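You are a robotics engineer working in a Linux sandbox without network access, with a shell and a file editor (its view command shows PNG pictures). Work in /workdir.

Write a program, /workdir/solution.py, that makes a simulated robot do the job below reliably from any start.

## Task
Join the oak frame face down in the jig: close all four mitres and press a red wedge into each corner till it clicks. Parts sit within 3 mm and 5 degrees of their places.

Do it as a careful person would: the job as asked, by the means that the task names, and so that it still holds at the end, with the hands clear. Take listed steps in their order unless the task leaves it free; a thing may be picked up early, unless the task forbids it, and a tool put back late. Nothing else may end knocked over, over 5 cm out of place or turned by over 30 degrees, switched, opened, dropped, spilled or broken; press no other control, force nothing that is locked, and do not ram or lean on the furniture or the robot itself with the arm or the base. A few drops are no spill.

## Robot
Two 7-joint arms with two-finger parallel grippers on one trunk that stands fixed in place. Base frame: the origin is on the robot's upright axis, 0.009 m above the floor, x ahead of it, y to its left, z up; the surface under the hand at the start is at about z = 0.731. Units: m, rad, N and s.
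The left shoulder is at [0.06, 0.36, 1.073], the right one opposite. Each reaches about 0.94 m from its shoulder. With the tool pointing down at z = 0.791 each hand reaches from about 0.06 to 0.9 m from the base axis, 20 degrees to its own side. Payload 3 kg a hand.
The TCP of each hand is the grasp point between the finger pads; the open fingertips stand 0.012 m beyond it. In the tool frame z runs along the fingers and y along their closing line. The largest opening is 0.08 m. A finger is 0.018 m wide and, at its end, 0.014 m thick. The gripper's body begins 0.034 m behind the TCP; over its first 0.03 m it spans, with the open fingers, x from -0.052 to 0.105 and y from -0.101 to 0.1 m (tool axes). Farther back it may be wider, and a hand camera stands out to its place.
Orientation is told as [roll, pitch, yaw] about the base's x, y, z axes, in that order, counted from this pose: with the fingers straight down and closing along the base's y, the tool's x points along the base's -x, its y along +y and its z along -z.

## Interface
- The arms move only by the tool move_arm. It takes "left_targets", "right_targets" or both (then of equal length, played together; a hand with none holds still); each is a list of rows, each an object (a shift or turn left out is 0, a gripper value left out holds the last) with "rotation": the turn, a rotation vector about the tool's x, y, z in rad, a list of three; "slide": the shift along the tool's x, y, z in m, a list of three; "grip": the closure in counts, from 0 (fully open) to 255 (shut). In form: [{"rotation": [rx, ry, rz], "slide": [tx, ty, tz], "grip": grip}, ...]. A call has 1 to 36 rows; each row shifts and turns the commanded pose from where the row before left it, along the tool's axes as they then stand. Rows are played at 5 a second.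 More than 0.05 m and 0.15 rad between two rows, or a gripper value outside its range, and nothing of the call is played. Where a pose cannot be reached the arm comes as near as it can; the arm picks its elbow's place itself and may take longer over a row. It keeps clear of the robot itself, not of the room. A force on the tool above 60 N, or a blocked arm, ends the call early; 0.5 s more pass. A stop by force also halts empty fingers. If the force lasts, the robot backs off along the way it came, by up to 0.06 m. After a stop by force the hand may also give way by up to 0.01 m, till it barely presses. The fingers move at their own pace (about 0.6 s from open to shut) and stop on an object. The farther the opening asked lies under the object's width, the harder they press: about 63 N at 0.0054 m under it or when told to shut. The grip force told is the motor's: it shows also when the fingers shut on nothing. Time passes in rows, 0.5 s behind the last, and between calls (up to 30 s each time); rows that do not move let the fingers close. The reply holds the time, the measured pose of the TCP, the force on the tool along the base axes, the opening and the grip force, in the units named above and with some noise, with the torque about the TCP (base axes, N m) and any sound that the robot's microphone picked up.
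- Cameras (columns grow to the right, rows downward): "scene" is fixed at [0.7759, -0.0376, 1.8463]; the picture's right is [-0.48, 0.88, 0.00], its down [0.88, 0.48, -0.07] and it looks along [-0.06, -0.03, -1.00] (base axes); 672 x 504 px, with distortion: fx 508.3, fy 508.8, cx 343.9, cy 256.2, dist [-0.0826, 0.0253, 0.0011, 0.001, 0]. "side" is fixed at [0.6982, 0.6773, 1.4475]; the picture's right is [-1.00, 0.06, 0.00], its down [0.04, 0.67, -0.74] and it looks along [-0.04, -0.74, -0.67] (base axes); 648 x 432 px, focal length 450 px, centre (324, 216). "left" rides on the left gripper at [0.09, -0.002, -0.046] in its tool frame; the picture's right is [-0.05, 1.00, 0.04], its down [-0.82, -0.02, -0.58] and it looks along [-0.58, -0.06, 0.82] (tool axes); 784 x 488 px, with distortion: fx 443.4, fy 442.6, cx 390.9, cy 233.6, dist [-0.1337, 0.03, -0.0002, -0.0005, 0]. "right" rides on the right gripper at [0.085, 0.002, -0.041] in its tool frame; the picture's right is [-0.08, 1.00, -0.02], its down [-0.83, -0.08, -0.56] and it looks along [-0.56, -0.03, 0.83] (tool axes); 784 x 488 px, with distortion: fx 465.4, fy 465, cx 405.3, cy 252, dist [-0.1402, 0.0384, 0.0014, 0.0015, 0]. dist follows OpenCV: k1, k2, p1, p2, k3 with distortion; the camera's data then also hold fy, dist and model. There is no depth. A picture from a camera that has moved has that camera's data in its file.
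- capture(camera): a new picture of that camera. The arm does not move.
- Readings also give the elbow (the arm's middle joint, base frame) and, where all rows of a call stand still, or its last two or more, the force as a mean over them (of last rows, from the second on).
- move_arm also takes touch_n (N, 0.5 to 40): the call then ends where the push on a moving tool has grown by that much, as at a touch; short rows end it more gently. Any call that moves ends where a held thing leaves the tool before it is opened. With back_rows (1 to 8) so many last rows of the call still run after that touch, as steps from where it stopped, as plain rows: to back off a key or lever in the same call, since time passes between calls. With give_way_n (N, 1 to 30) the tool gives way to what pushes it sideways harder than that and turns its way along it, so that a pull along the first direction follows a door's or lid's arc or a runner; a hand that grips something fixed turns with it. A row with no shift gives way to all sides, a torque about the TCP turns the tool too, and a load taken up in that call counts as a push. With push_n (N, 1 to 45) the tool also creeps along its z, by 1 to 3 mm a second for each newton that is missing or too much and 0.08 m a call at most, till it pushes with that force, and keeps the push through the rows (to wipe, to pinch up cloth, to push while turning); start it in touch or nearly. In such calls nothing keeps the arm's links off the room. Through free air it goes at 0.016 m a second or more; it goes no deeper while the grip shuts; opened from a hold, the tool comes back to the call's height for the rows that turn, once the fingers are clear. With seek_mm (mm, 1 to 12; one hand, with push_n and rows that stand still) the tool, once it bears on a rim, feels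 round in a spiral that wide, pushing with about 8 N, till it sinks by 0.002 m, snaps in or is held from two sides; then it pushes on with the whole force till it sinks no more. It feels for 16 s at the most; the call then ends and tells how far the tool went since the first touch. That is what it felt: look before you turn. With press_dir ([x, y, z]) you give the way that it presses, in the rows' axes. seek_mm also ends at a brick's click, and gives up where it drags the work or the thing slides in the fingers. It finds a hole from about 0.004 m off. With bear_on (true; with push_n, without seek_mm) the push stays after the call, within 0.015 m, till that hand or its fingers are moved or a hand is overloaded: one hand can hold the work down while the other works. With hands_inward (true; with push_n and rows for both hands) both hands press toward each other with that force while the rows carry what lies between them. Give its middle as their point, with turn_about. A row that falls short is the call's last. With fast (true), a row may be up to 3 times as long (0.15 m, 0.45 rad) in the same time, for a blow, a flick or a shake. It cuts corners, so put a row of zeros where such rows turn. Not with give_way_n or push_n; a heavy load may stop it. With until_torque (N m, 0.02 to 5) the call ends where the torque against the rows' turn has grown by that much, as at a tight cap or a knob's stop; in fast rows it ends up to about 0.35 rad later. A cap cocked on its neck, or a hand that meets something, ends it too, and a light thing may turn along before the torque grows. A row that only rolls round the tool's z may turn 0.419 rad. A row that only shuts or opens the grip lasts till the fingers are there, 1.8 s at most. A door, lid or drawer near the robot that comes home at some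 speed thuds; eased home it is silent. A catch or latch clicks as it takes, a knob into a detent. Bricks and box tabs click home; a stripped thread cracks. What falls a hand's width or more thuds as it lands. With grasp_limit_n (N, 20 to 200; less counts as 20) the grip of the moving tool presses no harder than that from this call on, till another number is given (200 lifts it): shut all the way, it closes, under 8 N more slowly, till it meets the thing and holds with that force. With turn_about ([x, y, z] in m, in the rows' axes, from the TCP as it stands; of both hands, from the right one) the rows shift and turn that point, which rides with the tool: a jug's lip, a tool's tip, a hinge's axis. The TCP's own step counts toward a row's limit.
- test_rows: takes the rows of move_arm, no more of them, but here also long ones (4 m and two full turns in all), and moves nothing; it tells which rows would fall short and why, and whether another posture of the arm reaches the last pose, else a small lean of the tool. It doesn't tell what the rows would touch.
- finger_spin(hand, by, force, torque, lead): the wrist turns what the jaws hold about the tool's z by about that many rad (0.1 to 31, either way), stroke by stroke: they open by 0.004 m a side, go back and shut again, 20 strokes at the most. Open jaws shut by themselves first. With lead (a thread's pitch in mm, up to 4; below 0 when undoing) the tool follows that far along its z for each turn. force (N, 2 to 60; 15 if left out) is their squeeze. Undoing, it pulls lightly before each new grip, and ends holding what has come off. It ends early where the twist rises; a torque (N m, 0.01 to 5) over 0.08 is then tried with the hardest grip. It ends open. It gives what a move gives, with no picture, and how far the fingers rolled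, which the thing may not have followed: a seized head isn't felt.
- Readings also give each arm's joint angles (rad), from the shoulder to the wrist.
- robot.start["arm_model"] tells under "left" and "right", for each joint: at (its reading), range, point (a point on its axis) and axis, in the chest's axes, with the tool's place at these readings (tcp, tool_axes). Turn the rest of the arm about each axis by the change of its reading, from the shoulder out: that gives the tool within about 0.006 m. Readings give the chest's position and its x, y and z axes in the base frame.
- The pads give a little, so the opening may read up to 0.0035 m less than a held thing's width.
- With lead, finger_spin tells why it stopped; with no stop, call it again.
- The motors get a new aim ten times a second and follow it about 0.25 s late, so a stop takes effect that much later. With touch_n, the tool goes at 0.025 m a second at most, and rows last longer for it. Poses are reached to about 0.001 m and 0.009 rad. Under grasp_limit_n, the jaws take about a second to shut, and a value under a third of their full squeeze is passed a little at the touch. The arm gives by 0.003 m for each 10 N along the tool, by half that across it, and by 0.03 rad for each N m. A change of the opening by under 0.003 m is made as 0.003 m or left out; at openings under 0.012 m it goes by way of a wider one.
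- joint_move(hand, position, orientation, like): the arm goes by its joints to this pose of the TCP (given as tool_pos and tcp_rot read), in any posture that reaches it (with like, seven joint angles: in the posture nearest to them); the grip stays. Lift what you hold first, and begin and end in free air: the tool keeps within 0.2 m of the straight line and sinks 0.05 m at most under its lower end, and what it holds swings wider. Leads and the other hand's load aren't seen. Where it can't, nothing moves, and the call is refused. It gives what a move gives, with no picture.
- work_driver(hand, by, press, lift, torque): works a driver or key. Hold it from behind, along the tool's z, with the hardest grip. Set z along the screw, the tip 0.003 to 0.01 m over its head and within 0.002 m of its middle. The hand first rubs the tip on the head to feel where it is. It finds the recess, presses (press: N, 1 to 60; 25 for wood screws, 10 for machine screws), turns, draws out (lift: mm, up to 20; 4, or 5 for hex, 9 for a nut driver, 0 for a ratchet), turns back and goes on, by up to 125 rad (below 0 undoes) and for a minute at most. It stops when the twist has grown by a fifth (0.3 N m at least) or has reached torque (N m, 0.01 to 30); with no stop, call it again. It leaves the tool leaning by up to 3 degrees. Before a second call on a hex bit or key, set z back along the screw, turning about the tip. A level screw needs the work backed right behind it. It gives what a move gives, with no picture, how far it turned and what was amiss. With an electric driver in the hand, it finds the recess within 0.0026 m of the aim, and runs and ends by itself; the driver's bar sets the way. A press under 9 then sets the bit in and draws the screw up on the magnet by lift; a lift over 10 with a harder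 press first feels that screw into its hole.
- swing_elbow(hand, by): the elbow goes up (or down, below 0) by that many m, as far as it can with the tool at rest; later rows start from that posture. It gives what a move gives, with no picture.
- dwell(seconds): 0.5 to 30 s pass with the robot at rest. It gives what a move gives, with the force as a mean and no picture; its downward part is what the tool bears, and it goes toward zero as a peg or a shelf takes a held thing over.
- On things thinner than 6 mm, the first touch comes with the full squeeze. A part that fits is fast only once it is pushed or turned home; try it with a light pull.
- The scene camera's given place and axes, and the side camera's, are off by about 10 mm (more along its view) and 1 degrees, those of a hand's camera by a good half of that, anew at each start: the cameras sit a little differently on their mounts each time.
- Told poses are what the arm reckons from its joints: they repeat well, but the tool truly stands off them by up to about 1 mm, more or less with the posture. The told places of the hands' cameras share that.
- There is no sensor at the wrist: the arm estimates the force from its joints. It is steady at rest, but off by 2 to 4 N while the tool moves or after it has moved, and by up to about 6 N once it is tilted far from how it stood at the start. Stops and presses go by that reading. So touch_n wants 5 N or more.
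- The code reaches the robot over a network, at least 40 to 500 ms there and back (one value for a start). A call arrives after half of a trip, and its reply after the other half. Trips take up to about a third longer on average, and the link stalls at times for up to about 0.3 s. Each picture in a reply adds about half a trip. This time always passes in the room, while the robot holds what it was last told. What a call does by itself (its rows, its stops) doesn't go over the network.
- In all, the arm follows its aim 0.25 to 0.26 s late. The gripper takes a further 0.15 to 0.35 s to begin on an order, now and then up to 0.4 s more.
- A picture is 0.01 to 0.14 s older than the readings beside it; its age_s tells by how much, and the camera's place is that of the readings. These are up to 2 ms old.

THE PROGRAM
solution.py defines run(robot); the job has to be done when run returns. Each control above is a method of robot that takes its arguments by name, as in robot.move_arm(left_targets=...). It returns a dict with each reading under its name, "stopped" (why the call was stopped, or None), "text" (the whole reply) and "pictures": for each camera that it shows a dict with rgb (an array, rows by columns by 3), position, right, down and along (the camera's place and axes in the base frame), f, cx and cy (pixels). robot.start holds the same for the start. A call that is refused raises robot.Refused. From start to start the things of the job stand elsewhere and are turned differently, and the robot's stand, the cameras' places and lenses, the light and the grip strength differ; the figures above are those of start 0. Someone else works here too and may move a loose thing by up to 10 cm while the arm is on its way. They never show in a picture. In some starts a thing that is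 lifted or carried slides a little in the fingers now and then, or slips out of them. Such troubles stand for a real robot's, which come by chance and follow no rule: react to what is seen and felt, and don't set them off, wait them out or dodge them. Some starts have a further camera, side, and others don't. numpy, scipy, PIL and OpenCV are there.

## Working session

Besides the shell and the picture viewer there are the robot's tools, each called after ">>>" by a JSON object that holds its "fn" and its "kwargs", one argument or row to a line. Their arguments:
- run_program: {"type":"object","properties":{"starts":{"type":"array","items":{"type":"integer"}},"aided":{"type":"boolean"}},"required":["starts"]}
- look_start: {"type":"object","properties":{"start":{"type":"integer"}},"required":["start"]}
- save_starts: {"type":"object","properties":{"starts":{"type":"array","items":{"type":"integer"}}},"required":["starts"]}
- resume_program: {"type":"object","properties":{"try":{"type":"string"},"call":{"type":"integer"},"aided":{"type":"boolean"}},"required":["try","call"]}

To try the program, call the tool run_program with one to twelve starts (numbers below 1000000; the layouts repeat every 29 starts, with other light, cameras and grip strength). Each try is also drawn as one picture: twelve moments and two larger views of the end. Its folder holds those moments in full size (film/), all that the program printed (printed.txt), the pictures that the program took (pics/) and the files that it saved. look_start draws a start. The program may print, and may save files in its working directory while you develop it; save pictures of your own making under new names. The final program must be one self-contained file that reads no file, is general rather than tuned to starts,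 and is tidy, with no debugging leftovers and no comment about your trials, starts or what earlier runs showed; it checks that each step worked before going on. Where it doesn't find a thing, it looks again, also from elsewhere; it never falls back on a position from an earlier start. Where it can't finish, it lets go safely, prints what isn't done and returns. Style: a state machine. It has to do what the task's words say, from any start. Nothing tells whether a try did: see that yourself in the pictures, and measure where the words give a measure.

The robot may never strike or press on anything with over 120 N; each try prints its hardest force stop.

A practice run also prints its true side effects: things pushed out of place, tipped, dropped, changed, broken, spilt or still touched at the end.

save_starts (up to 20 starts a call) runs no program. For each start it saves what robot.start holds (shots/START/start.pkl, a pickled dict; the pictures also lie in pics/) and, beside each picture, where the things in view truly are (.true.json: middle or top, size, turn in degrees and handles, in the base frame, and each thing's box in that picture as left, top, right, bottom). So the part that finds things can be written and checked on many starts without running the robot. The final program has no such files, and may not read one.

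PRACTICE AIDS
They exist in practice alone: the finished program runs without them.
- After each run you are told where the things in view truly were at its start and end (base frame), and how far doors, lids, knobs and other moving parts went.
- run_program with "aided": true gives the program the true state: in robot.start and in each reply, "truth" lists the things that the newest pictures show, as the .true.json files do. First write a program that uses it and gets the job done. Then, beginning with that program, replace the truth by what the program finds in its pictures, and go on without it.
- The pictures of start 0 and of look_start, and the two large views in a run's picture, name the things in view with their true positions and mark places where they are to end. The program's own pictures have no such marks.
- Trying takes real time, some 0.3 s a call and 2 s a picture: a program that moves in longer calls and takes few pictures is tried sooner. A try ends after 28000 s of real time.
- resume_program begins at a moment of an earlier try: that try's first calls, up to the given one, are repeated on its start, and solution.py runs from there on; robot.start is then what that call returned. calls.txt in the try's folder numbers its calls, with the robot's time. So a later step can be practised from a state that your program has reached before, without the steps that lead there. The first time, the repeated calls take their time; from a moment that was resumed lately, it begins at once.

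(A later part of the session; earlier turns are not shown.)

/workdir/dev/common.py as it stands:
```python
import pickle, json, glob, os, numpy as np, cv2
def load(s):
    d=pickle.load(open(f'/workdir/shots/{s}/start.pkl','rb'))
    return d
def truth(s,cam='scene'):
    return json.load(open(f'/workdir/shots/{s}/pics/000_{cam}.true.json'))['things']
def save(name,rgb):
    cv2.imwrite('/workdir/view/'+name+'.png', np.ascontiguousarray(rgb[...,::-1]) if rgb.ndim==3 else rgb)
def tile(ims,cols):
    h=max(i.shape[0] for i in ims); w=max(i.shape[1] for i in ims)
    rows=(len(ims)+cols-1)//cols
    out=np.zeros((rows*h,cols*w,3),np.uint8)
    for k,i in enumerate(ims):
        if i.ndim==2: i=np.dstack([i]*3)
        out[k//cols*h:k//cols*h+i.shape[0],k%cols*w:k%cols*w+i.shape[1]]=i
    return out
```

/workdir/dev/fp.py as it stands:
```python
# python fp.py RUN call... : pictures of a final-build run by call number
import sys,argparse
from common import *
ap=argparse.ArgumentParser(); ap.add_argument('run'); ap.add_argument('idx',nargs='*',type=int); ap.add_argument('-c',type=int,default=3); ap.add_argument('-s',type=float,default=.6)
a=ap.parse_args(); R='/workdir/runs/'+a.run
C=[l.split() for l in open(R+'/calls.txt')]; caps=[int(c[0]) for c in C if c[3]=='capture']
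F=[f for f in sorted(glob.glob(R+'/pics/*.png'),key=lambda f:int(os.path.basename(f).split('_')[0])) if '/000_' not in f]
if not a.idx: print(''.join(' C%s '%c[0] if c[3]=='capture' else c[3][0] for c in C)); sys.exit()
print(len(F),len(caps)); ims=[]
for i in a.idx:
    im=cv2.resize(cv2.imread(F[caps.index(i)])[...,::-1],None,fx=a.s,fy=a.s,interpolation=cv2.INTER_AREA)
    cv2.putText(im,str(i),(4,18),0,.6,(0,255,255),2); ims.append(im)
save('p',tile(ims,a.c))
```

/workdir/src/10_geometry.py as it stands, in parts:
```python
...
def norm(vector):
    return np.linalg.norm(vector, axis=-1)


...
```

```bash
cd /workdir/dev && cat > endcheck.py <<'EOF'
import numpy as np, sys
def check(s, v):
    v=np.array(v,float).reshape(-1,4); j=v[0]; a=np.radians(j[3])
    # refine the jig's turn (told in whole degrees) within its rounding
    best=None
    for da in np.radians(np.linspace(-.5,.5,11)):
        c,si=np.cos(a+da),np.sin(a+da); q=(v[1:,:2]-j[:2])@np.array([[c,-si],[si,c]])*1000
        nom=np.array([(0,67),(92,0),(0,67),(92,0)]+[(95,70)]*4)*np.sign(q)
        k=(q*nom).sum()/(nom*nom).sum(); e=np.linalg.norm(q-k*nom,axis=1)
        if best is None or e.max()<best[0]: best=(e.max(),k)
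    ang=abs((v[1:,3]-j[3]+45)%90-45).max()
    print(s,'scale %.3f max xy off %.1f mm, max turn off %d deg'%(best[1],best[0],ang),'side z',np.round((v[1:5,2]-j[2])*1000),'wedge above side',np.round((v[5:,2]-v[1:5,2].mean())*1000,1))
D={
3000:[.752,-.185,.762,-174,.76,-.256,.774,6,.85,-.174,.774,96,.745,-.114,.774,-174,.655,-.195,.774,-84,.861,-.248,.779,6,.644,-.121,.779,6,.659,-.27,.779,96,.845,-.1,.779,96],
3001:[.588,-.063,.762,-76,.52,-.079,.775,-76,.61,-.155,.775,14,.655,-.046,.775,104,.565,.03,.775,-166,.681,-.14,.779,-166,.634,.05,.779,-76,.541,-.175,.779,-76,.494,.015,.779,-167],
3002:[.633,-.181,.752,-85,.564,-.187,.765,-85,.624,-.087,.765,-174,.701,-.174,.765,96,.642,-.274,.765,6,.552,-.09,.769,6,.695,-.077,.769,-84,.571,-.284,.769,-84,.714,-.271,.769,6],
3003:[.571,-.202,.744,13,.555,-.131,.757,-167,.667,-.179,.757,103,.588,-.272,.757,13,.475,-.224,.757,-77,.688,-.252,.762,14,.489,-.298,.762,103,.455,-.152,.762,13,.653,-.105,.762,103],
3004:[.631,-.041,.761,-164,.65,-.108,.774,16,.722,-.014,.774,106,.611,.026,.774,-164,.539,-.067,.774,-74,.705,.057,.779,-74,.557,-.138,.779,-73,.746,-.083,.779,-163,.516,.002,.779,-164],
3005:[.677,-.177,.75,-82,.739,-.168,.761,98,.688,-.263,.761,8,.614,-.185,.761,-82,.665,-.091,.761,-172,.73,-.079,.765,98,.754,-.257,.765,8,.6,-.097,.765,8,.624,-.274,.765,96],
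3006:[.707,-.041,.749,-93,.636,-.038,.762,-93,.703,-.139,.762,-3,.779,-.044,.762,87,.712,.058,.762,177,.637,.064,.767,-3,.778,-.146,.767,178,.628,-.139,.767,88,.787,.058,.767,-93],
3007:[.711,-.118,.757,-16,.693,-.18,.768,-16,.626,-.093,.768,-106,.73,-.055,.768,164,.797,-.142,.768,74,.781,-.208,.773,163,.818,-.078,.773,74,.642,-.027,.773,-17,.605,-.157,.773,73],
3008:[.673,-.059,.747,12,.659,.004,.759,-168,.586,-.078,.759,-78,.686,-.123,.759,12,.759,-.041,.759,102,.569,-.013,.763,12,.748,.026,.763,-78,.598,-.145,.763,102,.776,-.106,.763,-168],
3009:[.626,-.211,.744,-104,.56,-.194,.757,-104,.649,-.119,.757,166,.694,-.227,.757,76,.604,-.303,.757,-14,.58,-.098,.761,166,.673,-.323,.761,167,.72,-.133,.761,-104,.533,-.288,.761,-104],
3010:[.644,-.173,.744,-24,.619,-.231,.755,-24,.565,-.139,.755,-114,.669,-.116,.755,156,.723,-.208,.755,66,.699,-.269,.759,156,.537,-.197,.759,66,.589,-.078,.759,-24,.752,-.149,.759,-114],
3011:[.624,-.202,.752,-167,.639,-.265,.764,13,.712,-.182,.764,103,.61,-.138,.764,-167,.537,-.222,.764,-77,.7,-.115,.768,-77,.52,-.156,.768,-167,.73,-.248,.768,-167,.55,-.288,.768,104],
}
if __name__=='__main__':
    for s,v in D.items(): check(s,v)
EOF
python endcheck.py; python fp.py 037_start3009; echo; awk '{printf "%s:%s:%s ", $1,$2,substr($4,1,1)} END{print ""}' ../runs/037_start3009/calls.txt | fold -w 200 | tail -22; ls ../runs/037_start3009/film
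```

```text
3000 scale 1.066 max xy off 0.9 mm, max turn off 0 deg side z [12. 12. 12. 12.] wedge above side [5. 5. 5. 5.]
3001 scale 1.032 max xy off 1.1 mm, max turn off 1 deg side z [13. 13. 13. 13.] wedge above side [4. 4. 4. 4.]
3002 scale 1.025 max xy off 0.9 mm, max turn off 1 deg side z [13. 13. 13. 13.] wedge above side [4. 4. 4. 4.]
3003 scale 1.074 max xy off 0.9 mm, max turn off 1 deg side z [13. 13. 13. 13.] wedge above side [5. 5. 5. 5.]
3004 scale 1.038 max xy off 0.8 mm, max turn off 1 deg side z [13. 13. 13. 13.] wedge above side [5. 5. 5. 5.]
3005 scale 0.941 max xy off 0.7 mm, max turn off 2 deg side z [11. 11. 11. 11.] wedge above side [4. 4. 4. 4.]
3006 scale 1.072 max xy off 0.8 mm, max turn off 1 deg side z [13. 13. 13. 13.] wedge above side [5. 5. 5. 5.]
3007 scale 0.966 max xy off 1.2 mm, max turn off 1 deg side z [11. 11. 11. 11.] wedge above side [5. 5. 5. 5.]
3008 scale 0.963 max xy off 1.0 mm, max turn off 0 deg side z [12. 12. 12. 12.] wedge above side [4. 4. 4. 4.]
3009 scale 1.030 max xy off 1.2 mm, max turn off 1 deg side z [13. 13. 13. 13.] wedge above side [4. 4. 4. 4.]
3010 scale 0.935 max xy off 0.7 mm, max turn off 0 deg side z [11. 11. 11. 11.] wedge above side [4. 4. 4. 4.]
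3011 scale 0.972 max xy off 1.2 mm, max turn off 1 deg side z [12. 12. 12. 12.] wedge above side [4. 4. 4. 4.]
jjjj C5 jjjm C10 jm C13 jm C16 jm C19 jm C22 jjm C26 jm C29 jjjjjm C36 jm C39 jjm C43 jm C46 jm C49 jjm C53 jm C56 jjm C60 jm C63 jm C66 jm C69 jjjm C74 jjm C78 jm C81 jjm C85 jm C88 jjjm C93 jjjjjjm C101 jm C104 jm C107 jm C110 jjm C114 jm C117 jm C120 jm C123 jm C126 jm C129 jm C132 jm C135 jjjjjjmm C144 mmmmjjm C152 mmmmmjjm C161 jm C164 jjm C168 jm C171 jjjjmm C178 mmmmjjm C186 mmmmmjjm C195 jm C198 jjm C202 jm C205 jjjjmm C212 mmmmjjjm C221 mmmmmjjm C230 jm C233 jjmm C238 mmmmmmmjjjm C250 jm C253 jjm C257 jjm C261 jm C264 jjmm C269 mmmmjjm C277 mmmmmjjm C286 jm C289 jm C292 jm C295 jm C298 jm C301 jjjmm C307 mmmmjm C314 mmmmmmmmmmjm C327 jm C330 jjjm C335 jm C338 jjjmm C344 mmmmjjm C352 mmmmmmmmmmjjjjjjm C370 jm C373 jjmm C378 mmmmjjm C386 mmmmmmmmmmjjjjjjjm C405 jm C408 jjjm C413 jm C416 jmm C420 mmmmjjjm C429 mmmmmmmmmmjmmmmmjmmmmjjmmmmjmmmmmjjm C466 jm C469 jj

.5:m 117:191.7:c 118:193.8:j 119:194.7:m 120:194.9:c 121:196.5:j 122:197.4:m 123:197.6:c 124:200.3:j 125:201.1:m 126:201.3:c 127:202.8:j 128:203.7:m 129:203.9:c 130:206.1:j 131:207.0:m 132:207.2:c 133
:208.7:j 134:209.6:m 135:209.8:c 136:212.7:j 137:214.3:j 138:216.0:j 139:217.3:j 140:218.9:j 141:220.6:j 142:222.2:m 143:223.1:m 144:223.3:c 145:224.5:m 146:227.6:m 147:229.3:m 148:230.7:m 149:233.0:j
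 150:235.3:j 151:236.1:m 152:236.3:c 153:237.5:m 154:240.8:m 155:242.0:m 156:243.3:m 157:245.3:m 158:247.0:j 159:248.7:j 160:249.5:m 161:249.7:c 162:251.8:j 163:252.7:m 164:252.9:c 165:255.2:j 166:256
.9:j 167:257.8:m 168:257.9:c 169:259.5:j 170:260.3:m 171:260.5:c 172:262.7:j 173:264.6:j 174:266.6:j 175:268.6:j 176:269.9:m 177:270.7:m 178:270.9:c 179:272.1:m 180:275.0:m 181:276.7:m 182:277.9:m 183
:280.4:j 184:282.9:j 185:283.8:m 186:283.9:c 187:285.1:m 188:288.0:m 189:289.3:m 190:291.4:m 191:293.4:m 192:295.0:j 193:296.8:j 194:297.6:m 195:297.8:c 196:300.1:j 197:301.0:m 198:301.1:c 199:303.5:j
 200:305.2:j 201:306.1:m 202:306.2:c 203:307.6:j 204:308.4:m 205:308.6:c 206:311.0:j 207:313.2:j 208:315.4:j 209:317.8:j 210:319.0:m 211:319.9:m 212:320.1:c 213:321.4:m 214:324.2:m 215:325.9:m 216:327
.1:m 217:329.3:j 218:331.4:j 219:333.4:j 220:334.3:m 221:334.4:c 222:335.6:m 223:338.9:m 224:340.2:m 225:341.4:m 226:343.5:m 227:345.3:j 228:347.6:j 229:348.4:m 230:348.6:c 231:350.7:j 232:351.6:m 233
:351.7:c 234:354.0:j 235:355.7:j 236:357.0:m 237:357.9:m 238:358.0:c 239:359.3:m 240:362.4:m 241:364.0:m 242:365.4:m 243:366.7:m 244:368.4:m 245:369.8:m 246:371.4:j 247:372.9:j 248:375.0:j 249:375.9:m
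 250:376.0:c 251:378.3:j 252:379.2:m 253:379.3:c 254:381.5:j 255:383.4:j 256:384.2:m 257:384.4:c 258:389.1:j 259:390.6:j 260:391.5:m 261:391.6:c 262:393.4:j 263:394.3:m 264:394.4:c 265:403.4:j 266:405
.1:j 267:406.4:m 268:407.2:m 269:407.4:c 270:408.6:m 271:411.5:m 272:413.2:m 273:414.4:m 274:416.0:j 275:417.2:j 276:418.1:m 277:418.2:c 278:419.4:m 279:422.7:m 280:423.9:m 281:425.2:m 282:427.3:m 283
:428.7:j 284:430.2:j 285:431.0:m 286:431.2:c 287:433.1:j 288:434.0:m 289:434.2:c 290:436.5:j 291:437.4:m 292:437.6:c 293:439.2:j 294:440.1:m 295:440.2:c 296:442.1:j 297:442.9:m 298:443.1:c 299:444.8:j
 300:445.6:m 301:445.8:c 302:447.7:j 303:449.4:j 304:451.1:j 305:452.8:m 306:453.7:m 307:453.9:c 308:455.1:m 309:457.9:m 310:459.6:m 311:460.9:m 312:462.4:j 313:463.3:m 314:463.4:c 315:464.4:m 316:467
.3:m 317:468.9:m 318:470.4:m 319:471.9:m 320:475.6:m 321:476.8:m 322:478.9:m 323:482.4:m 324:483.8:m 325:485.9:j 326:486.8:m 327:486.9:c 328:488.5:j 329:489.4:m 330:489.5:c 331:491.7:j 332:493.4:j 333
:495.0:j 334:495.8:m 335:496.0:c 336:497.8:j 337:498.6:m 338:498.8:c 339:500.9:j 340:502.9:j 341:505.0:j 342:506.8:m 343:507.7:m 344:507.8:c 345:509.0:m 346:512.1:m 347:513.8:m 348:515.0:m 349:516.9:j
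 350:518.5:j 351:519.4:m 352:519.5:c 353:520.5:m 354:523.4:m 355:525.0:m 356:526.5:m 357:528.0:m 358:531.5:m 359:532.7:m 360:534.8:m 361:538.3:m 362:539.8:m 363:541.6:j 364:543.4:j 365:545.2:j 366:546
.9:j 367:548.7:j 368:550.7:j 369:551.6:m 370:551.7:c 371:553.4:j 372:554.3:m 373:554.5:c 374:557.3:j 375:559.6:j 376:561.5:m 377:562.3:m 378:562.5:c 379:563.7:m 380:566.6:m 381:568.2:m 382:569.5:m 383
:571.0:j 384:572.5:j 385:573.4:m 386:573.5:c 387:574.5:m 388:577.4:m 389:578.9:m 390:580.3:m 391:581.8:m 392:585.4:m 393:586.7:m 394:588.8:m 395:592.2:m 396:593.7:m 397:595.8:j 398:597.5:j 399:599.1:j
 400:600.4:j 401:602.1:j 402:604.5:j 403:606.2:j 404:607.8:m 405:608.0:c 406:609.4:j 407:610.3:m 408:610.4:c 409:612.2:j 410:613.6:j 411:615.4:j 412:616.3:m 413:616.5:c 414:618.5:j 415:619.4:m 416:619
.5:c 417:621.4:j 418:623.1:m 419:624.0:m 420:624.1:c 421:625.4:m 422:628.4:m 423:630.1:m 424:631.4:m 425:633.2:j 426:635.0:j 427:636.8:j 428:637.7:m 429:637.9:c 430:638.9:m 431:641.7:m 432:643.2:m 433
:644.7:m 434:646.1:m 435:649.6:m 436:650.8:m 437:652.9:m 438:656.1:m 439:657.5:m 440:659.8:j 441:661.8:m 442:665.3:m 443:667.4:m 444:669.2:m 445:671.1:m 446:672.8:j 447:674.1:m 448:677.7:m 449:679.8:m
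 450:681.5:m 451:683.4:j 452:684.9:j 453:686.2:m 454:689.5:m 455:691.3:m 456:693.0:m 457:694.7:j 458:696.0:m 459:699.2:m 460:701.4:m 461:703.2:m 462:705.3:m 463:707.2:j 464:709.2:j 465:710.1:m 466:710
.2:c 467:712.7:j 468:713.6:m 469:713.7:c 470:717.1:j 471:719.2:j 
00_0s.png
01_18s.png
02_53s.png
03_75s.png
04_120s.png
05_171s.png
06_243s.png
07_301s.png
08_373s.png
09_460s.png
10_631s.png
11_719s.png
```

```bash
cd /workdir && cmp solution.py bak/solution_037.py && cat > solution.py <<'EOF'
def run(robot):
    print(robot.start["text"][:900])
EOF
cd dev && python fp.py 037_start3009 233 238 250 253 257 269
```

```text
87 87
```

>>> {"fn": "resume_program", "kwargs": {
  "try": "037_start3009",
  "call": 245
}}

```text
start 3009: the program ran to its end; ended at 370 s after 0 calls; force stops 0; side effects: none; picture: runs/038_start3009/film.png
truly, at the start (base frame, m): frame jig middle [0.626, -0.211, 0.744], turned -104.0 degrees; long oak side middle [0.597, -0.583, 0.751], turned -178.0 degrees; short oak side middle [0.617, 0.021, 0.751], turned -46.0 degrees; long oak side middle [0.552, -0.482, 0.751], turned -180.0 degrees; short oak side middle [0.628, 0.099, 0.751], turned 174.0 degrees; red corner wedge middle [0.636, 0.168, 0.746], turned 150.0 degrees; red corner wedge middle [0.75, -0.007, 0.746], turned 133.0 degrees; red corner wedge middle [0.695, -0.027, 0.746], turned -123.0 degrees; red corner wedge middle [0.577, 0.167, 0.746], turned 177.0 degrees; short side board middle [0.65, 0.061, 0.735], turned 80.0 degrees; long side board middle [0.582, -0.516, 0.736], turned 94.0 degrees
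truly, at the end (base frame, m): frame jig middle [0.626, -0.211, 0.744], turned -104.0 degrees; long oak side middle [0.592, -0.573, 0.751], turned -177.0 degrees; short oak side middle [0.649, -0.119, 0.757], turned 166.0 degrees; long oak side middle [0.693, -0.227, 0.757], turned 76.0 degrees; short oak side middle [0.603, -0.303, 0.757], turned -14.0 degrees; red corner wedge middle [0.636, 0.169, 0.746], turned 150.0 degrees; red corner wedge middle [0.75, -0.007, 0.746], turned 133.0 degrees; red corner wedge middle [0.695, -0.027, 0.746], turned -123.0 degrees; red corner wedge middle [0.577, 0.167, 0.746], turned 177.0 degrees; long side board middle [0.582, -0.516, 0.736], turned 94.0 degrees
t: 369.8
left_tool_pos: [0.3599, 0.3598, 1.2026]
left_tcp_rot: [0.002, -0.002, -0.003]
left_contact_force: [-1.4, 1.6, -1.5]
left_ft_torque: [0.02, 0.0, -0.09]
left_finger_gap: 0.08
left_finger_force: 0.0
left_joint angles: [-0.04, -0.826, 0.028, 2.45, 0.019, 1.515, -0.024]
left_elbow: [-0.116, 0.351, 1.348]
right_tool_pos: [0.5654, -0.5795, 0.8475]
right_tcp_rot: [0.004, 0.002, 0.026]
right_contact_force: [0.9, 0.7, -0.8]
right_ft_torque: [-0.07, 0.14, 0.02]
right_finger_gap: 0.0399
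right_finger_force: 0.2
right_joint angles: [0.25, 0.468, -0.641, 2.196, 0.487, 0.621, -0.77]
right_elbow: [0.267, -0.358, 1.325]
right joints allow a turn about the tool's z of: [3.142, -3.84]
chest position: [0.0002, -0.0, 1.073]
chest axes: [[1.0, 0.0, 0.0], [0.0, 1.0, 0.0], [0.0, 0.0, 1.0]]
```

View /workdir/view/p.png

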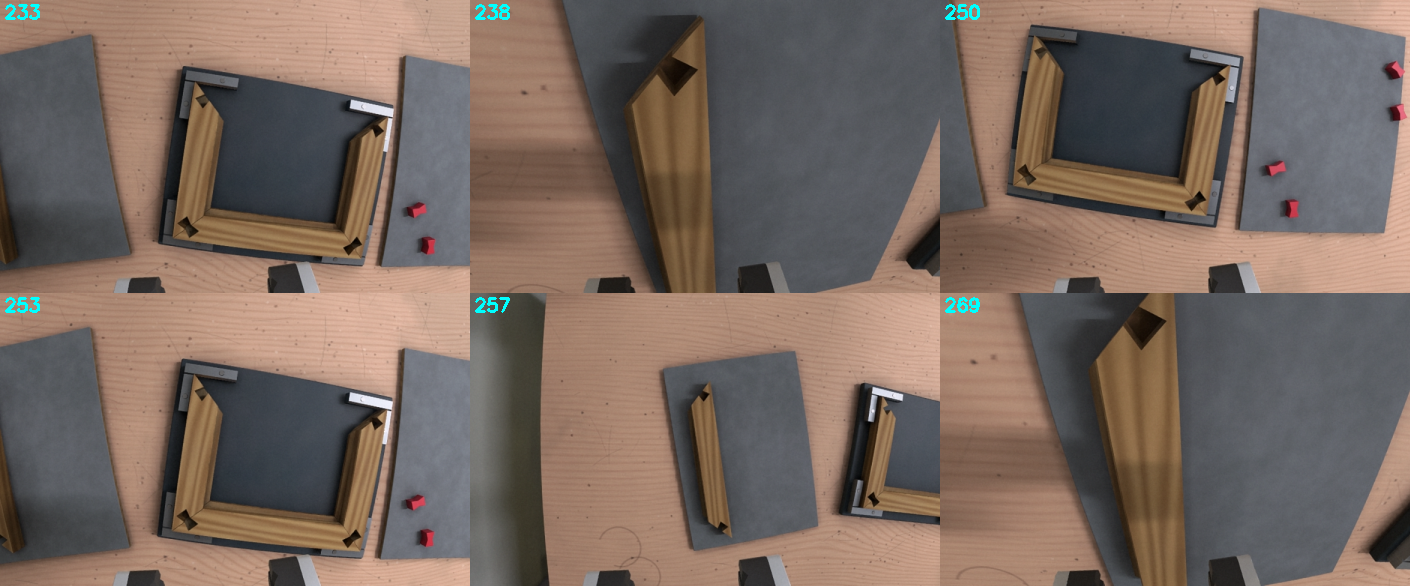

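>>> {"fn": "resume_program", "kwargs": {
  "try": "037_start3009",
  "call": 470
}}

```text
start 3009: the program ran to its end; ended at 717 s after 0 calls; force stops 1, the hardest at 60 N; side effects: none; picture: runs/039_start3009/film.png
truly, at the start (base frame, m): frame jig middle [0.626, -0.211, 0.744], turned -104.0 degrees; long oak side middle [0.597, -0.583, 0.751], turned -178.0 degrees; short oak side middle [0.617, 0.021, 0.751], turned -46.0 degrees; long oak side middle [0.552, -0.482, 0.751], turned -180.0 degrees; short oak side middle [0.628, 0.099, 0.751], turned 174.0 degrees; red corner wedge middle [0.636, 0.168, 0.746], turned 150.0 degrees; red corner wedge middle [0.75, -0.007, 0.746], turned 133.0 degrees; red corner wedge middle [0.695, -0.027, 0.746], turned -123.0 degrees; red corner wedge middle [0.577, 0.167, 0.746], turned 177.0 degrees; short side board middle [0.65, 0.061, 0.735], turned 80.0 degrees; long side board middle [0.582, -0.516, 0.736], turned 94.0 degrees
truly, at the end (base frame, m): frame jig middle [0.626, -0.211, 0.744], turned -104.0 degrees; long oak side middle [0.56, -0.194, 0.757], turned -104.0 degrees; short oak side middle [0.649, -0.119, 0.757], turned 166.0 degrees; long oak side middle [0.693, -0.227, 0.757], turned 76.0 degrees; short oak side middle [0.604, -0.303, 0.757], turned -14.0 degrees; red corner wedge middle [0.58, -0.099, 0.761], turned 166.0 degrees; red corner wedge middle [0.673, -0.323, 0.761], turned 167.0 degrees; red corner wedge middle [0.72, -0.133, 0.761], turned -104.0 degrees; red corner wedge middle [0.533, -0.288, 0.761], turned -104.0 degrees; long side board middle [0.582, -0.516, 0.736], turned 94.0 degrees
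t: 717.2
left_tool_pos: [0.3601, 0.3598, 1.2029]
left_tcp_rot: [-0.005, 0.0, -0.002]
left_contact_force: [2.4, -0.1, -0.7]
left_ft_torque: [0.11, 0.32, -0.09]
left_finger_gap: 0.0
left_finger_force: 30.2
left_joint angles: [-0.042, -0.824, 0.024, 2.449, 0.023, 1.517, -0.026]
left_elbow: [-0.1162, 0.351, 1.348]
right_tool_pos: [0.4968, -0.3219, 1.0926]
right_tcp_rot: [-0.001, 0.25, 0.0]
right_contact_force: [1.0, -0.2, 0.0]
right_ft_torque: [-0.02, 0.22, 0.1]
right_finger_gap: 0.0
right_finger_force: 0.0
right_joint angles: [0.037, -0.192, 0.042, 2.19, 0.024, 1.393, 0.068]
right_elbow: [0.0798, -0.3561, 1.399]
chest position: [0.0002, -0.0002, 1.073]
chest axes: [[1.0, -0.0002, -0.0001], [0.0002, 1.0, 0.0002], [0.0001, -0.0002, 1.0]]
stops so far: 1, the hardest at 60 N
```

```bash
cd /workdir && python - <<'EOF'
C=[l.split() for l in open('runs/037_start3009/calls.txt')]
t=0; out=[]
for c in C:
    d=float(c[1])-t; t=float(c[1])
    out.append(f"{c[0]}{c[3][0]}{d:.1f}" + ("\n" if c[3]=='capture' and int(c[0])>135 else ""))
print(' '.join(out))
EOF
```

```text
1j1.7 2j1.6 3j1.5 4j1.3 5c0.2 6j4.6 7j2.1 8j2.2 9m0.9 10c0.1 11j2.0 12m0.9 13c0.2 14j1.9 15m0.9 16c0.1 17j2.2 18m0.8 19c0.2 20j1.9 21m0.9 22c0.1 23j1.5 24j1.6 25m0.9 26c0.1 27j2.2 28m0.9 29c0.1 30j4.2 31j1.8 32j1.5 33j1.9 34j2.0 35m0.8 36c0.2 37j2.3 38m0.8 39c0.2 40j1.4 41j1.4 42m0.9 43c0.1 44j2.4 45m0.9 46c0.1 47j2.0 48m0.8 49c0.2 50j1.3 51j1.3 52m0.9 53c0.2 54j2.4 55m0.9 56c0.1 57j1.3 58j1.4 59m0.9 60c0.1 61j2.8 62m0.8 63c0.2 64j6.9 65m0.9 66c0.1 67j2.0 68m0.8 69c0.2 70j6.5 71j1.3 72j2.6 73m0.8 74c0.2 75j5.1 76j1.7 77m0.8 78c0.2 79j1.6 80m0.9 81c0.1 82j11.7 83j1.6 84m0.9 85c0.1 86j1.7 87m1.1 88c0.1 89j9.9 90j1.3 91j1.6 92m1.6 93c0.1 94j5.2 95j1.9 96j1.9 97j1.5 98j1.9 99j2.3 100m0.9 101c0.2 102j1.9 103m0.9 104c0.1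 105j11.7 106m0.9 107c0.2 108j1.9 109m0.9 110c0.1 111j10.7 112j2.1 113m0.8 114c0.2 115j2.0 116m0.8 117c0.2 118j2.1 119m0.9 120c0.2 121j1.6 122m0.9 123c0.2 124j2.7 125m0.8 126c0.2 127j1.5 128m0.9 129c0.2 130j2.2 131m0.9 132c0.2 133j1.5 134m0.9 135c0.2 136j2.9 137j1.6 138j1.7 139j1.3 140j1.6 141j1.7 142m1.6 143m0.9 144c0.2
 145m1.2 146m3.1 147m1.7 148m1.4 149j2.3 150j2.3 151m0.8 152c0.2
 153m1.2 154m3.3 155m1.2 156m1.3 157m2.0 158j1.7 159j1.7 160m0.8 161c0.2
 162j2.1 163m0.9 164c0.2
 165j2.3 166j1.7 167m0.9 168c0.1
 169j1.6 170m0.8 171c0.2
 172j2.2 173j1.9 174j2.0 175j2.0 176m1.3 177m0.8 178c0.2
 179m1.2 180m2.9 181m1.7 182m1.2 183j2.5 184j2.5 185m0.9 186c0.1
 187m1.2 188m2.9 189m1.3 190m2.1 191m2.0 192j1.6 193j1.8 194m0.8 195c0.2
 196j2.3 197m0.9 198c0.1
 199j2.4 200j1.7 201m0.9 202c0.1
 203j1.4 204m0.8 205c0.2
 206j2.4 207j2.2 208j2.2 209j2.4 210m1.2 211m0.9 212c0.2
 213m1.3 214m2.8 215m1.7 216m1.2 217j2.2 218j2.1 219j2.0 220m0.9 221c0.1
 222m1.2 223m3.3 224m1.3 225m1.2 226m2.1 227j1.8 228j2.3 229m0.8 230c0.2
 231j2.1 232m0.9 233c0.1
 234j2.3 235j1.7 236m1.3 237m0.9 238c0.1
 239m1.3 240m3.1 241m1.6 242m1.4 243m1.3 244m1.7 245m1.4 246j1.6 247j1.5 248j2.1 249m0.9 250c0.1
 251j2.3 252m0.9 253c0.1
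 254j2.2 255j1.9 256m0.8 257c0.2
 258j4.7 259j1.5 260m0.9 261c0.1
 262j1.8 263m0.9 264c0.1
 265j9.0 266j1.7 267m1.3 268m0.8 269c0.2
 270m1.2 271m2.9 272m1.7 273m1.2 274j1.6 275j1.2 276m0.9 277c0.1
 278m1.2 279m3.3 280m1.2 281m1.3 282m2.1 283j1.4 284j1.5 285m0.8 286c0.2
 287j1.9 288m0.9 289c0.2
 290j2.3 291m0.9 292c0.2
 293j1.6 294m0.9 295c0.1
 296j1.9 297m0.8 298c0.2
 299j1.7 300m0.8 301c0.2
 302j1.9 303j1.7 304j1.7 305m1.7 306m0.9 307c0.2
 308m1.2 309m2.8 310m1.7 311m1.3 312j1.5 313m0.9 314c0.1
 315m1.0 316m2.9 317m1.6 318m1.5 319m1.5 320m3.7 321m1.2 322m2.1 323m3.5 324m1.4 325j2.1 326m0.9 327c0.1
 328j1.6 329m0.9 330c0.1
 331j2.2 332j1.7 333j1.6 334m0.8 335c0.2
 336j1.8 337m0.8 338c0.2
 339j2.1 340j2.0 341j2.1 342m1.8 343m0.9 344c0.1
 345m1.2 346m3.1 347m1.7 348m1.2 349j1.9 350j1.6 351m0.9 352c0.1
 353m1.0 354m2.9 355m1.6 356m1.5 357m1.5 358m3.5 359m1.2 360m2.1 361m3.5 362m1.5 363j1.8 364j1.8 365j1.8 366j1.7 367j1.8 368j2.0 369m0.9 370c0.1
 371j1.7 372m0.9 373c0.2
 374j2.8 375j2.3 376m1.9 377m0.8 378c0.2
 379m1.2 380m2.9 381m1.6 382m1.3 383j1.5 384j1.5 385m0.9 386c0.1
 387m1.0 388m2.9 389m1.5 390m1.4 391m1.5 392m3.6 393m1.3 394m2.1 395m3.4 396m1.5 397j2.1 398j1.7 399j1.6 400j1.3 401j1.7 402j2.4 403j1.7 404m1.6 405c0.2
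 406j1.4 407m0.9 408c0.1
 409j1.8 410j1.4 411j1.8 412m0.9 413c0.2
 414j2.0 415m0.9 416c0.1
 417j1.9 418m1.7 419m0.9 420c0.1
 421m1.3 422m3.0 423m1.7 424m1.3 425j1.8 426j1.8 427j1.8 428m0.9 429c0.2
 430m1.0 431m2.8 432m1.5 433m1.5 434m1.4 435m3.5 436m1.2 437m2.1 438m3.2 439m1.4 440j2.3 441m2.0 442m3.5 443m2.1 444m1.8 445m1.9 446j1.7 447m1.3 448m3.6 449m2.1 450m1.7 451j1.9 452j1.5 453m1.3 454m3.3 455m1.8 456m1.7 457j1.7 458m1.3 459m3.2 460m2.2 461m1.8 462m2.1 463j1.9 464j2.0 465m0.9 466c0.1
 467j2.5 468m0.9 469c0.1
 470j3.4 471j2.1
```

>>> {"fn": "resume_program", "kwargs": {
  "try": "037_start3009",
  "call": 404
}}

```text
start 3009: the program ran to its end; ended at 609 s after 0 calls; force stops 0; side effects: none; picture: runs/040_start3009/film.png
truly, at the start (base frame, m): frame jig middle [0.626, -0.211, 0.744], turned -104.0 degrees; long oak side middle [0.597, -0.583, 0.751], turned -178.0 degrees; short oak side middle [0.617, 0.021, 0.751], turned -46.0 degrees; long oak side middle [0.552, -0.482, 0.751], turned -180.0 degrees; short oak side middle [0.628, 0.099, 0.751], turned 174.0 degrees; red corner wedge middle [0.636, 0.168, 0.746], turned 150.0 degrees; red corner wedge middle [0.75, -0.007, 0.746], turned 133.0 degrees; red corner wedge middle [0.695, -0.027, 0.746], turned -123.0 degrees; red corner wedge middle [0.577, 0.167, 0.746], turned 177.0 degrees; short side board middle [0.65, 0.061, 0.735], turned 80.0 degrees; long side board middle [0.582, -0.516, 0.736], turned 94.0 degrees
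truly, at the end (base frame, m): frame jig middle [0.626, -0.211, 0.744], turned -104.0 degrees; long oak side middle [0.56, -0.195, 0.757], turned -104.0 degrees; short oak side middle [0.649, -0.119, 0.757], turned 166.0 degrees; long oak side middle [0.693, -0.227, 0.757], turned 76.0 degrees; short oak side middle [0.604, -0.303, 0.757], turned -14.0 degrees; red corner wedge middle [0.58, -0.099, 0.763], turned 166.0 degrees; red corner wedge middle [0.673, -0.323, 0.763], turned 166.0 degrees; red corner wedge middle [0.7, -0.049, 0.746], turned -129.0 degrees; red corner wedge middle [0.577, 0.167, 0.746], turned 177.0 degrees; long side board middle [0.582, -0.516, 0.736], turned 94.0 degrees; short side board middle [0.65, 0.061, 0.735], turned 80.0 degrees
t: 608.9
left_tool_pos: [0.36, 0.3601, 1.2027]
left_tcp_rot: [0.002, 0.0, 0.002]
left_contact_force: [-0.6, 0.6, -1.3]
left_mean force: [-0.39, 0.61, -1.3]
left_ft_torque: [0.08, 0.0, 0.03]
left_finger_gap: 0.0
left_finger_force: 30.3
left_joint angles: [-0.038, -0.824, 0.026, 2.449, 0.017, 1.517, -0.019]
left_elbow: [-0.116, 0.351, 1.3479]
right_tool_pos: [0.6043, -0.2642, 0.8523]
right_tcp_rot: [-0.003, 0.501, -0.003]
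right_contact_force: [0.2, -0.8, 1.0]
right_mean force: [0.19, -0.79, 0.95]
right_ft_torque: [0.09, -0.01, 0.12]
right_finger_gap: 0.0
right_finger_force: 30.7
right_joint angles: [0.138, 0.588, 0.016, 1.77, 0.065, 1.279, 0.12]
right_elbow: [0.3021, -0.3251, 1.2898]
right joints allow a turn about the tool's z of: [2.094, -4.363]
chest position: [0.0002, -0.0, 1.073]
chest axes: [[1.0, 0.0, 0.0], [0.0, 1.0, 0.0], [0.0, 0.0, 1.0]]
```

>>> {"fn": "resume_program", "kwargs": {
  "try": "037_start3009",
  "call": 403
}}

```text
start 3009: the program ran to its end; ended at 606 s after 0 calls; force stops 0; side effects: none; picture: runs/041_start3009/film.png
truly, at the start (base frame, m): frame jig middle [0.626, -0.211, 0.744], turned -104.0 degrees; long oak side middle [0.597, -0.583, 0.751], turned -178.0 degrees; short oak side middle [0.617, 0.021, 0.751], turned -46.0 degrees; long oak side middle [0.552, -0.482, 0.751], turned -180.0 degrees; short oak side middle [0.628, 0.099, 0.751], turned 174.0 degrees; red corner wedge middle [0.636, 0.168, 0.746], turned 150.0 degrees; red corner wedge middle [0.75, -0.007, 0.746], turned 133.0 degrees; red corner wedge middle [0.695, -0.027, 0.746], turned -123.0 degrees; red corner wedge middle [0.577, 0.167, 0.746], turned 177.0 degrees; short side board middle [0.65, 0.061, 0.735], turned 80.0 degrees; long side board middle [0.582, -0.516, 0.736], turned 94.0 degrees
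truly, at the end (base frame, m): frame jig middle [0.626, -0.211, 0.744], turned -104.0 degrees; long oak side middle [0.56, -0.194, 0.757], turned -104.0 degrees; short oak side middle [0.649, -0.119, 0.757], turned 166.0 degrees; long oak side middle [0.693, -0.227, 0.757], turned 76.0 degrees; short oak side middle [0.604, -0.303, 0.757], turned -14.0 degrees; red corner wedge middle [0.58, -0.099, 0.763], turned 166.0 degrees; red corner wedge middle [0.673, -0.323, 0.763], turned 167.0 degrees; red corner wedge middle [0.72, -0.133, 0.763], turned -104.0 degrees; red corner wedge middle [0.577, 0.167, 0.746], turned 177.0 degrees; long side board middle [0.582, -0.516, 0.736], turned 94.0 degrees; short side board middle [0.65, 0.061, 0.735], turned 80.0 degrees
t: 605.7
left_tool_pos: [0.36, 0.3601, 1.2028]
left_tcp_rot: [-0.005, 0.0, 0.0]
left_contact_force: [-1.5, 1.4, -1.6]
left_ft_torque: [0.14, -0.11, -0.06]
left_finger_gap: 0.0
left_finger_force: 30.2
left_joint angles: [-0.042, -0.824, 0.026, 2.449, 0.023, 1.517, -0.026]
left_elbow: [-0.1162, 0.351, 1.348]
right_tool_pos: [0.604, -0.2642, 0.8522]
right_tcp_rot: [-0.003, 0.499, -0.002]
right_contact_force: [1.1, 0.8, 0.4]
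right_ft_torque: [-0.08, 0.01, 0.19]
right_finger_gap: 0.0
right_finger_force: 30.4
right_joint angles: [0.136, 0.588, 0.017, 1.773, 0.063, 1.278, 0.12]
right_elbow: [0.3008, -0.3261, 1.29]
chest position: [0.0002, -0.0, 1.073]
chest axes: [[1.0, 0.0001, 0.0], [-0.0001, 1.0, 0.0], [0.0, 0.0, 1.0]]
```

>>> {"fn": "resume_program", "kwargs": {
  "try": "037_start3009",
  "call": 444
}}

```text
start 3009: the program ran to its end; ended at 669 s after 0 calls; force stops 0; side effects: key side0 is still touched; key side1 is still touched; picture: runs/042_start3009/film.png
truly, at the start (base frame, m): frame jig middle [0.626, -0.211, 0.744], turned -104.0 degrees; long oak side middle [0.597, -0.583, 0.751], turned -178.0 degrees; short oak side middle [0.617, 0.021, 0.751], turned -46.0 degrees; long oak side middle [0.552, -0.482, 0.751], turned -180.0 degrees; short oak side middle [0.628, 0.099, 0.751], turned 174.0 degrees; red corner wedge middle [0.636, 0.168, 0.746], turned 150.0 degrees; red corner wedge middle [0.75, -0.007, 0.746], turned 133.0 degrees; red corner wedge middle [0.695, -0.027, 0.746], turned -123.0 degrees; red corner wedge middle [0.577, 0.167, 0.746], turned 177.0 degrees; short side board middle [0.65, 0.061, 0.735], turned 80.0 degrees; long side board middle [0.582, -0.516, 0.736], turned 94.0 degrees
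truly, at the end (base frame, m): frame jig middle [0.626, -0.211, 0.744], turned -104.0 degrees; long oak side middle [0.56, -0.194, 0.757], turned -104.0 degrees; short oak side middle [0.649, -0.119, 0.757], turned 166.0 degrees; long oak side middle [0.693, -0.227, 0.757], turned 76.0 degrees; short oak side middle [0.604, -0.303, 0.757], turned -14.0 degrees; red corner wedge middle [0.58, -0.099, 0.761], turned 166.0 degrees; red corner wedge middle [0.673, -0.323, 0.763], turned 166.0 degrees; red corner wedge middle [0.7, -0.049, 0.746], turned -129.0 degrees; red corner wedge middle [0.534, -0.288, 0.763], turned -104.0 degrees; short side board middle [0.65, 0.061, 0.735], turned 80.0 degrees; long side board middle [0.582, -0.516, 0.736], turned 94.0 degrees
t: 669.0
left_tool_pos: [0.3592, 0.3601, 1.2029]
left_tcp_rot: [0.002, 0.0, 0.002]
left_contact_force: [0.9, 1.2, -0.2]
left_mean force: [1.09, 1.17, -0.1]
left_ft_torque: [-0.06, 0.19, -0.09]
left_finger_gap: 0.0
left_finger_force: 30.3
left_joint angles: [-0.038, -0.826, 0.026, 2.449, 0.017, 1.517, -0.019]
left_elbow: [-0.116, 0.351, 1.3479]
right_tool_pos: [0.5797, -0.098, 0.7804]
right_tcp_rot: [0.0, -0.002, 0.557]
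right_contact_force: [-5.4, -2.5, 22.5]
right_mean force: [-5.32, -2.5, 22.48]
right_ft_torque: [0.03, 0.38, 0.1]
right_finger_gap: 0.0
right_finger_force: 30.7
right_joint angles: [0.456, 0.588, 0.01, 2.075, -0.012, 0.475, -0.082]
right_elbow: [0.2791, -0.2521, 1.2898]
right joints allow a turn about the tool's z of: [2.793, -4.189]
chest position: [-0.0003, -0.0, 1.073]
chest axes: [[1.0, 0.0, 0.0006], [0.0, 1.0, 0.0], [-0.0006, 0.0, 1.0]]
heard: snap
```

>>> {"fn": "resume_program", "kwargs": {
  "try": "037_start3009",
  "call": 455
}}

```text
start 3009: the program ran to its end; ended at 692 s after 0 calls; force stops 0; side effects: key side0 is still touched; key side3 is still touched; picture: runs/043_start3009/film.png
truly, at the start (base frame, m): frame jig middle [0.626, -0.211, 0.744], turned -104.0 degrees; long oak side middle [0.597, -0.583, 0.751], turned -178.0 degrees; short oak side middle [0.617, 0.021, 0.751], turned -46.0 degrees; long oak side middle [0.552, -0.482, 0.751], turned -180.0 degrees; short oak side middle [0.628, 0.099, 0.751], turned 174.0 degrees; red corner wedge middle [0.636, 0.168, 0.746], turned 150.0 degrees; red corner wedge middle [0.75, -0.007, 0.746], turned 133.0 degrees; red corner wedge middle [0.695, -0.027, 0.746], turned -123.0 degrees; red corner wedge middle [0.577, 0.167, 0.746], turned 177.0 degrees; short side board middle [0.65, 0.061, 0.735], turned 80.0 degrees; long side board middle [0.582, -0.516, 0.736], turned 94.0 degrees
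truly, at the end (base frame, m): frame jig middle [0.626, -0.211, 0.744], turned -104.0 degrees; long oak side middle [0.56, -0.194, 0.757], turned -104.0 degrees; short oak side middle [0.649, -0.119, 0.757], turned 166.0 degrees; long oak side middle [0.693, -0.227, 0.757], turned 76.0 degrees; short oak side middle [0.604, -0.303, 0.757], turned -14.0 degrees; red corner wedge middle [0.58, -0.098, 0.761], turned 166.0 degrees; red corner wedge middle [0.673, -0.323, 0.763], turned 166.0 degrees; red corner wedge middle [0.7, -0.049, 0.746], turned -129.0 degrees; red corner wedge middle [0.533, -0.288, 0.761], turned -104.0 degrees; long side board middle [0.582, -0.516, 0.736], turned 94.0 degrees; short side board middle [0.65, 0.061, 0.735], turned 80.0 degrees
t: 691.9
left_tool_pos: [0.3593, 0.3603, 1.2028]
left_tcp_rot: [0.002, 0.0, 0.002]
left_contact_force: [-0.1, 0.4, 0.1]
left_mean force: [0.15, 0.31, 0.21]
left_ft_torque: [0.18, 0.12, -0.15]
left_finger_gap: 0.0
left_finger_force: 30.3
left_joint angles: [-0.038, -0.826, 0.026, 2.449, 0.017, 1.517, -0.019]
left_elbow: [-0.116, 0.351, 1.3479]
right_tool_pos: [0.5333, -0.2883, 0.7805]
right_tcp_rot: [-0.003, -0.002, 0.557]
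right_contact_force: [-8.6, -3.2, 29.4]
right_mean force: [-4.76, -1.26, 18.21]
right_ft_torque: [-0.01, 0.35, 0.02]
right_finger_gap: 0.0
right_finger_force: 30.7
right_joint angles: [0.154, 0.407, -0.003, 2.443, -0.002, 0.291, -0.405]
right_elbow: [0.2581, -0.3291, 1.3308]
right joints allow a turn about the tool's z of: [3.316, -4.014]
chest position: [-0.0003, 0.0001, 1.073]
chest axes: [[1.0, 0.0, 0.0005], [0.0, 1.0, -0.0001], [-0.0005, 0.0001, 1.0]]
heard: snap
```

>>> {"fn": "resume_program", "kwargs": {
  "try": "037_start3009",
  "call": 456
}}

```text
start 3009: the program ran to its end; ended at 694 s after 0 calls; force stops 0; side effects: none; picture: runs/044_start3009/film.png
truly, at the start (base frame, m): frame jig middle [0.626, -0.211, 0.744], turned -104.0 degrees; long oak side middle [0.597, -0.583, 0.751], turned -178.0 degrees; short oak side middle [0.617, 0.021, 0.751], turned -46.0 degrees; long oak side middle [0.552, -0.482, 0.751], turned -180.0 degrees; short oak side middle [0.628, 0.099, 0.751], turned 174.0 degrees; red corner wedge middle [0.636, 0.168, 0.746], turned 150.0 degrees; red corner wedge middle [0.75, -0.007, 0.746], turned 133.0 degrees; red corner wedge middle [0.695, -0.027, 0.746], turned -123.0 degrees; red corner wedge middle [0.577, 0.167, 0.746], turned 177.0 degrees; short side board middle [0.65, 0.061, 0.735], turned 80.0 degrees; long side board middle [0.582, -0.516, 0.736], turned 94.0 degrees
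truly, at the end (base frame, m): frame jig middle [0.626, -0.211, 0.744], turned -104.0 degrees; long oak side middle [0.56, -0.194, 0.757], turned -104.0 degrees; short oak side middle [0.649, -0.119, 0.757], turned 166.0 degrees; long oak side middle [0.693, -0.227, 0.757], turned 76.0 degrees; short oak side middle [0.604, -0.303, 0.757], turned -14.0 degrees; red corner wedge middle [0.58, -0.098, 0.761], turned 166.0 degrees; red corner wedge middle [0.673, -0.323, 0.763], turned 166.0 degrees; red corner wedge middle [0.7, -0.049, 0.746], turned -129.0 degrees; red corner wedge middle [0.533, -0.288, 0.761], turned -104.0 degrees; long side board middle [0.582, -0.516, 0.736], turned 94.0 degrees; short side board middle [0.65, 0.061, 0.735], turned 80.0 degrees
t: 693.6
left_tool_pos: [0.3599, 0.3601, 1.2027]
left_tcp_rot: [0.002, 0.0, 0.002]
left_contact_force: [-0.2, 0.2, -0.3]
left_ft_torque: [0.18, 0.14, -0.1]
left_finger_gap: 0.0
left_finger_force: 30.2
left_joint angles: [-0.038, -0.824, 0.026, 2.449, 0.017, 1.517, -0.019]
left_elbow: [-0.1162, 0.351, 1.348]
right_tool_pos: [0.5322, -0.2884, 0.8026]
right_tcp_rot: [-0.001, -0.002, 0.557]
right_contact_force: [-0.3, 0.6, -1.5]
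right_ft_torque: [0.06, -0.05, -0.02]
right_finger_gap: 0.0
right_finger_force: 30.4
right_joint angles: [0.154, 0.339, -0.003, 2.461, -0.002, 0.34, -0.403]
right_elbow: [0.2408, -0.3321, 1.344]
right joints allow a turn about the tool's z of: [3.316, -4.014]
chest position: [0.0003, -0.0, 1.073]
chest axes: [[1.0, 0.0, -0.0001], [0.0, 1.0, 0.0], [0.0001, 0.0, 1.0]]
```

>>> {"fn": "resume_program", "kwargs": {
  "try": "037_start3009",
  "call": 462
}}

```text
start 3009: the program ran to its end; ended at 706 s after 0 calls; force stops 0; side effects: none; picture: runs/045_start3009/film.png
truly, at the start (base frame, m): frame jig middle [0.626, -0.211, 0.744], turned -104.0 degrees; long oak side middle [0.597, -0.583, 0.751], turned -178.0 degrees; short oak side middle [0.617, 0.021, 0.751], turned -46.0 degrees; long oak side middle [0.552, -0.482, 0.751], turned -180.0 degrees; short oak side middle [0.628, 0.099, 0.751], turned 174.0 degrees; red corner wedge middle [0.636, 0.168, 0.746], turned 150.0 degrees; red corner wedge middle [0.75, -0.007, 0.746], turned 133.0 degrees; red corner wedge middle [0.695, -0.027, 0.746], turned -123.0 degrees; red corner wedge middle [0.577, 0.167, 0.746], turned 177.0 degrees; short side board middle [0.65, 0.061, 0.735], turned 80.0 degrees; long side board middle [0.582, -0.516, 0.736], turned 94.0 degrees
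truly, at the end (base frame, m): frame jig middle [0.626, -0.211, 0.744], turned -104.0 degrees; long oak side middle [0.56, -0.194, 0.757], turned -104.0 degrees; short oak side middle [0.649, -0.119, 0.757], turned 166.0 degrees; long oak side middle [0.693, -0.227, 0.757], turned 76.0 degrees; short oak side middle [0.604, -0.303, 0.757], turned -14.0 degrees; red corner wedge middle [0.58, -0.098, 0.761], turned 166.0 degrees; red corner wedge middle [0.673, -0.323, 0.761], turned 166.0 degrees; red corner wedge middle [0.7, -0.049, 0.746], turned -129.0 degrees; long side board middle [0.582, -0.516, 0.736], turned 94.0 degrees; short side board middle [0.65, 0.061, 0.735], turned 80.0 degrees
t: 705.9
left_tool_pos: [0.3599, 0.3601, 1.2027]
left_tcp_rot: [0.002, 0.0, 0.002]
left_contact_force: [0.5, 0.1, -0.7]
left_ft_torque: [0.14, 0.19, -0.06]
left_finger_gap: 0.0
left_finger_force: 30.2
left_joint angles: [-0.038, -0.824, 0.026, 2.449, 0.017, 1.517, -0.019]
left_elbow: [-0.1162, 0.351, 1.348]
right_tool_pos: [0.6721, -0.3232, 0.8093]
right_tcp_rot: [-0.001, 0.0, 0.557]
right_contact_force: [1.1, 0.8, -1.5]
right_ft_torque: [0.08, 0.19, 0.15]
right_finger_gap: 0.0
right_finger_force: 30.4
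right_joint angles: [0.063, 0.586, -0.003, 1.969, 0.0, 0.585, -0.496]
right_elbow: [0.3028, -0.3451, 1.291]
right joints allow a turn about the tool's z of: [3.142, -3.665]
chest position: [0.0003, -0.0001, 1.073]
chest axes: [[1.0, 0.0, -0.0001], [0.0, 1.0, 0.0001], [0.0001, -0.0001, 1.0]]
```

```bash
cd /workdir && cat > solution.py <<'EOF'
def run(robot):
    def show(tag, r):
        print(tag, r["t"], r["right_tool_pos"], r["right_contact_force"], r.get("right_mean force"), r.get("heard"), r.get("stopped"))
    show("start", robot.start)
    print(robot.start["arm_model"]["right"]["range"] if "arm_model" in robot.start else "")
    for k in range(8):
        show("still", robot.move_arm(right_targets=[{}]))
    for n in range(3):
        show("deeper", robot.move_arm(right_targets=[{"slide": [0, 0, 0.0013]}] * 3 + [{}, {}]))
        for k in range(5):
            show("still", robot.move_arm(right_targets=[{}]))
    show("up", robot.move_arm(right_targets=[{"slide": [0, 0, -0.008]}] * 6))
EOF
```

```text
(no output)
```

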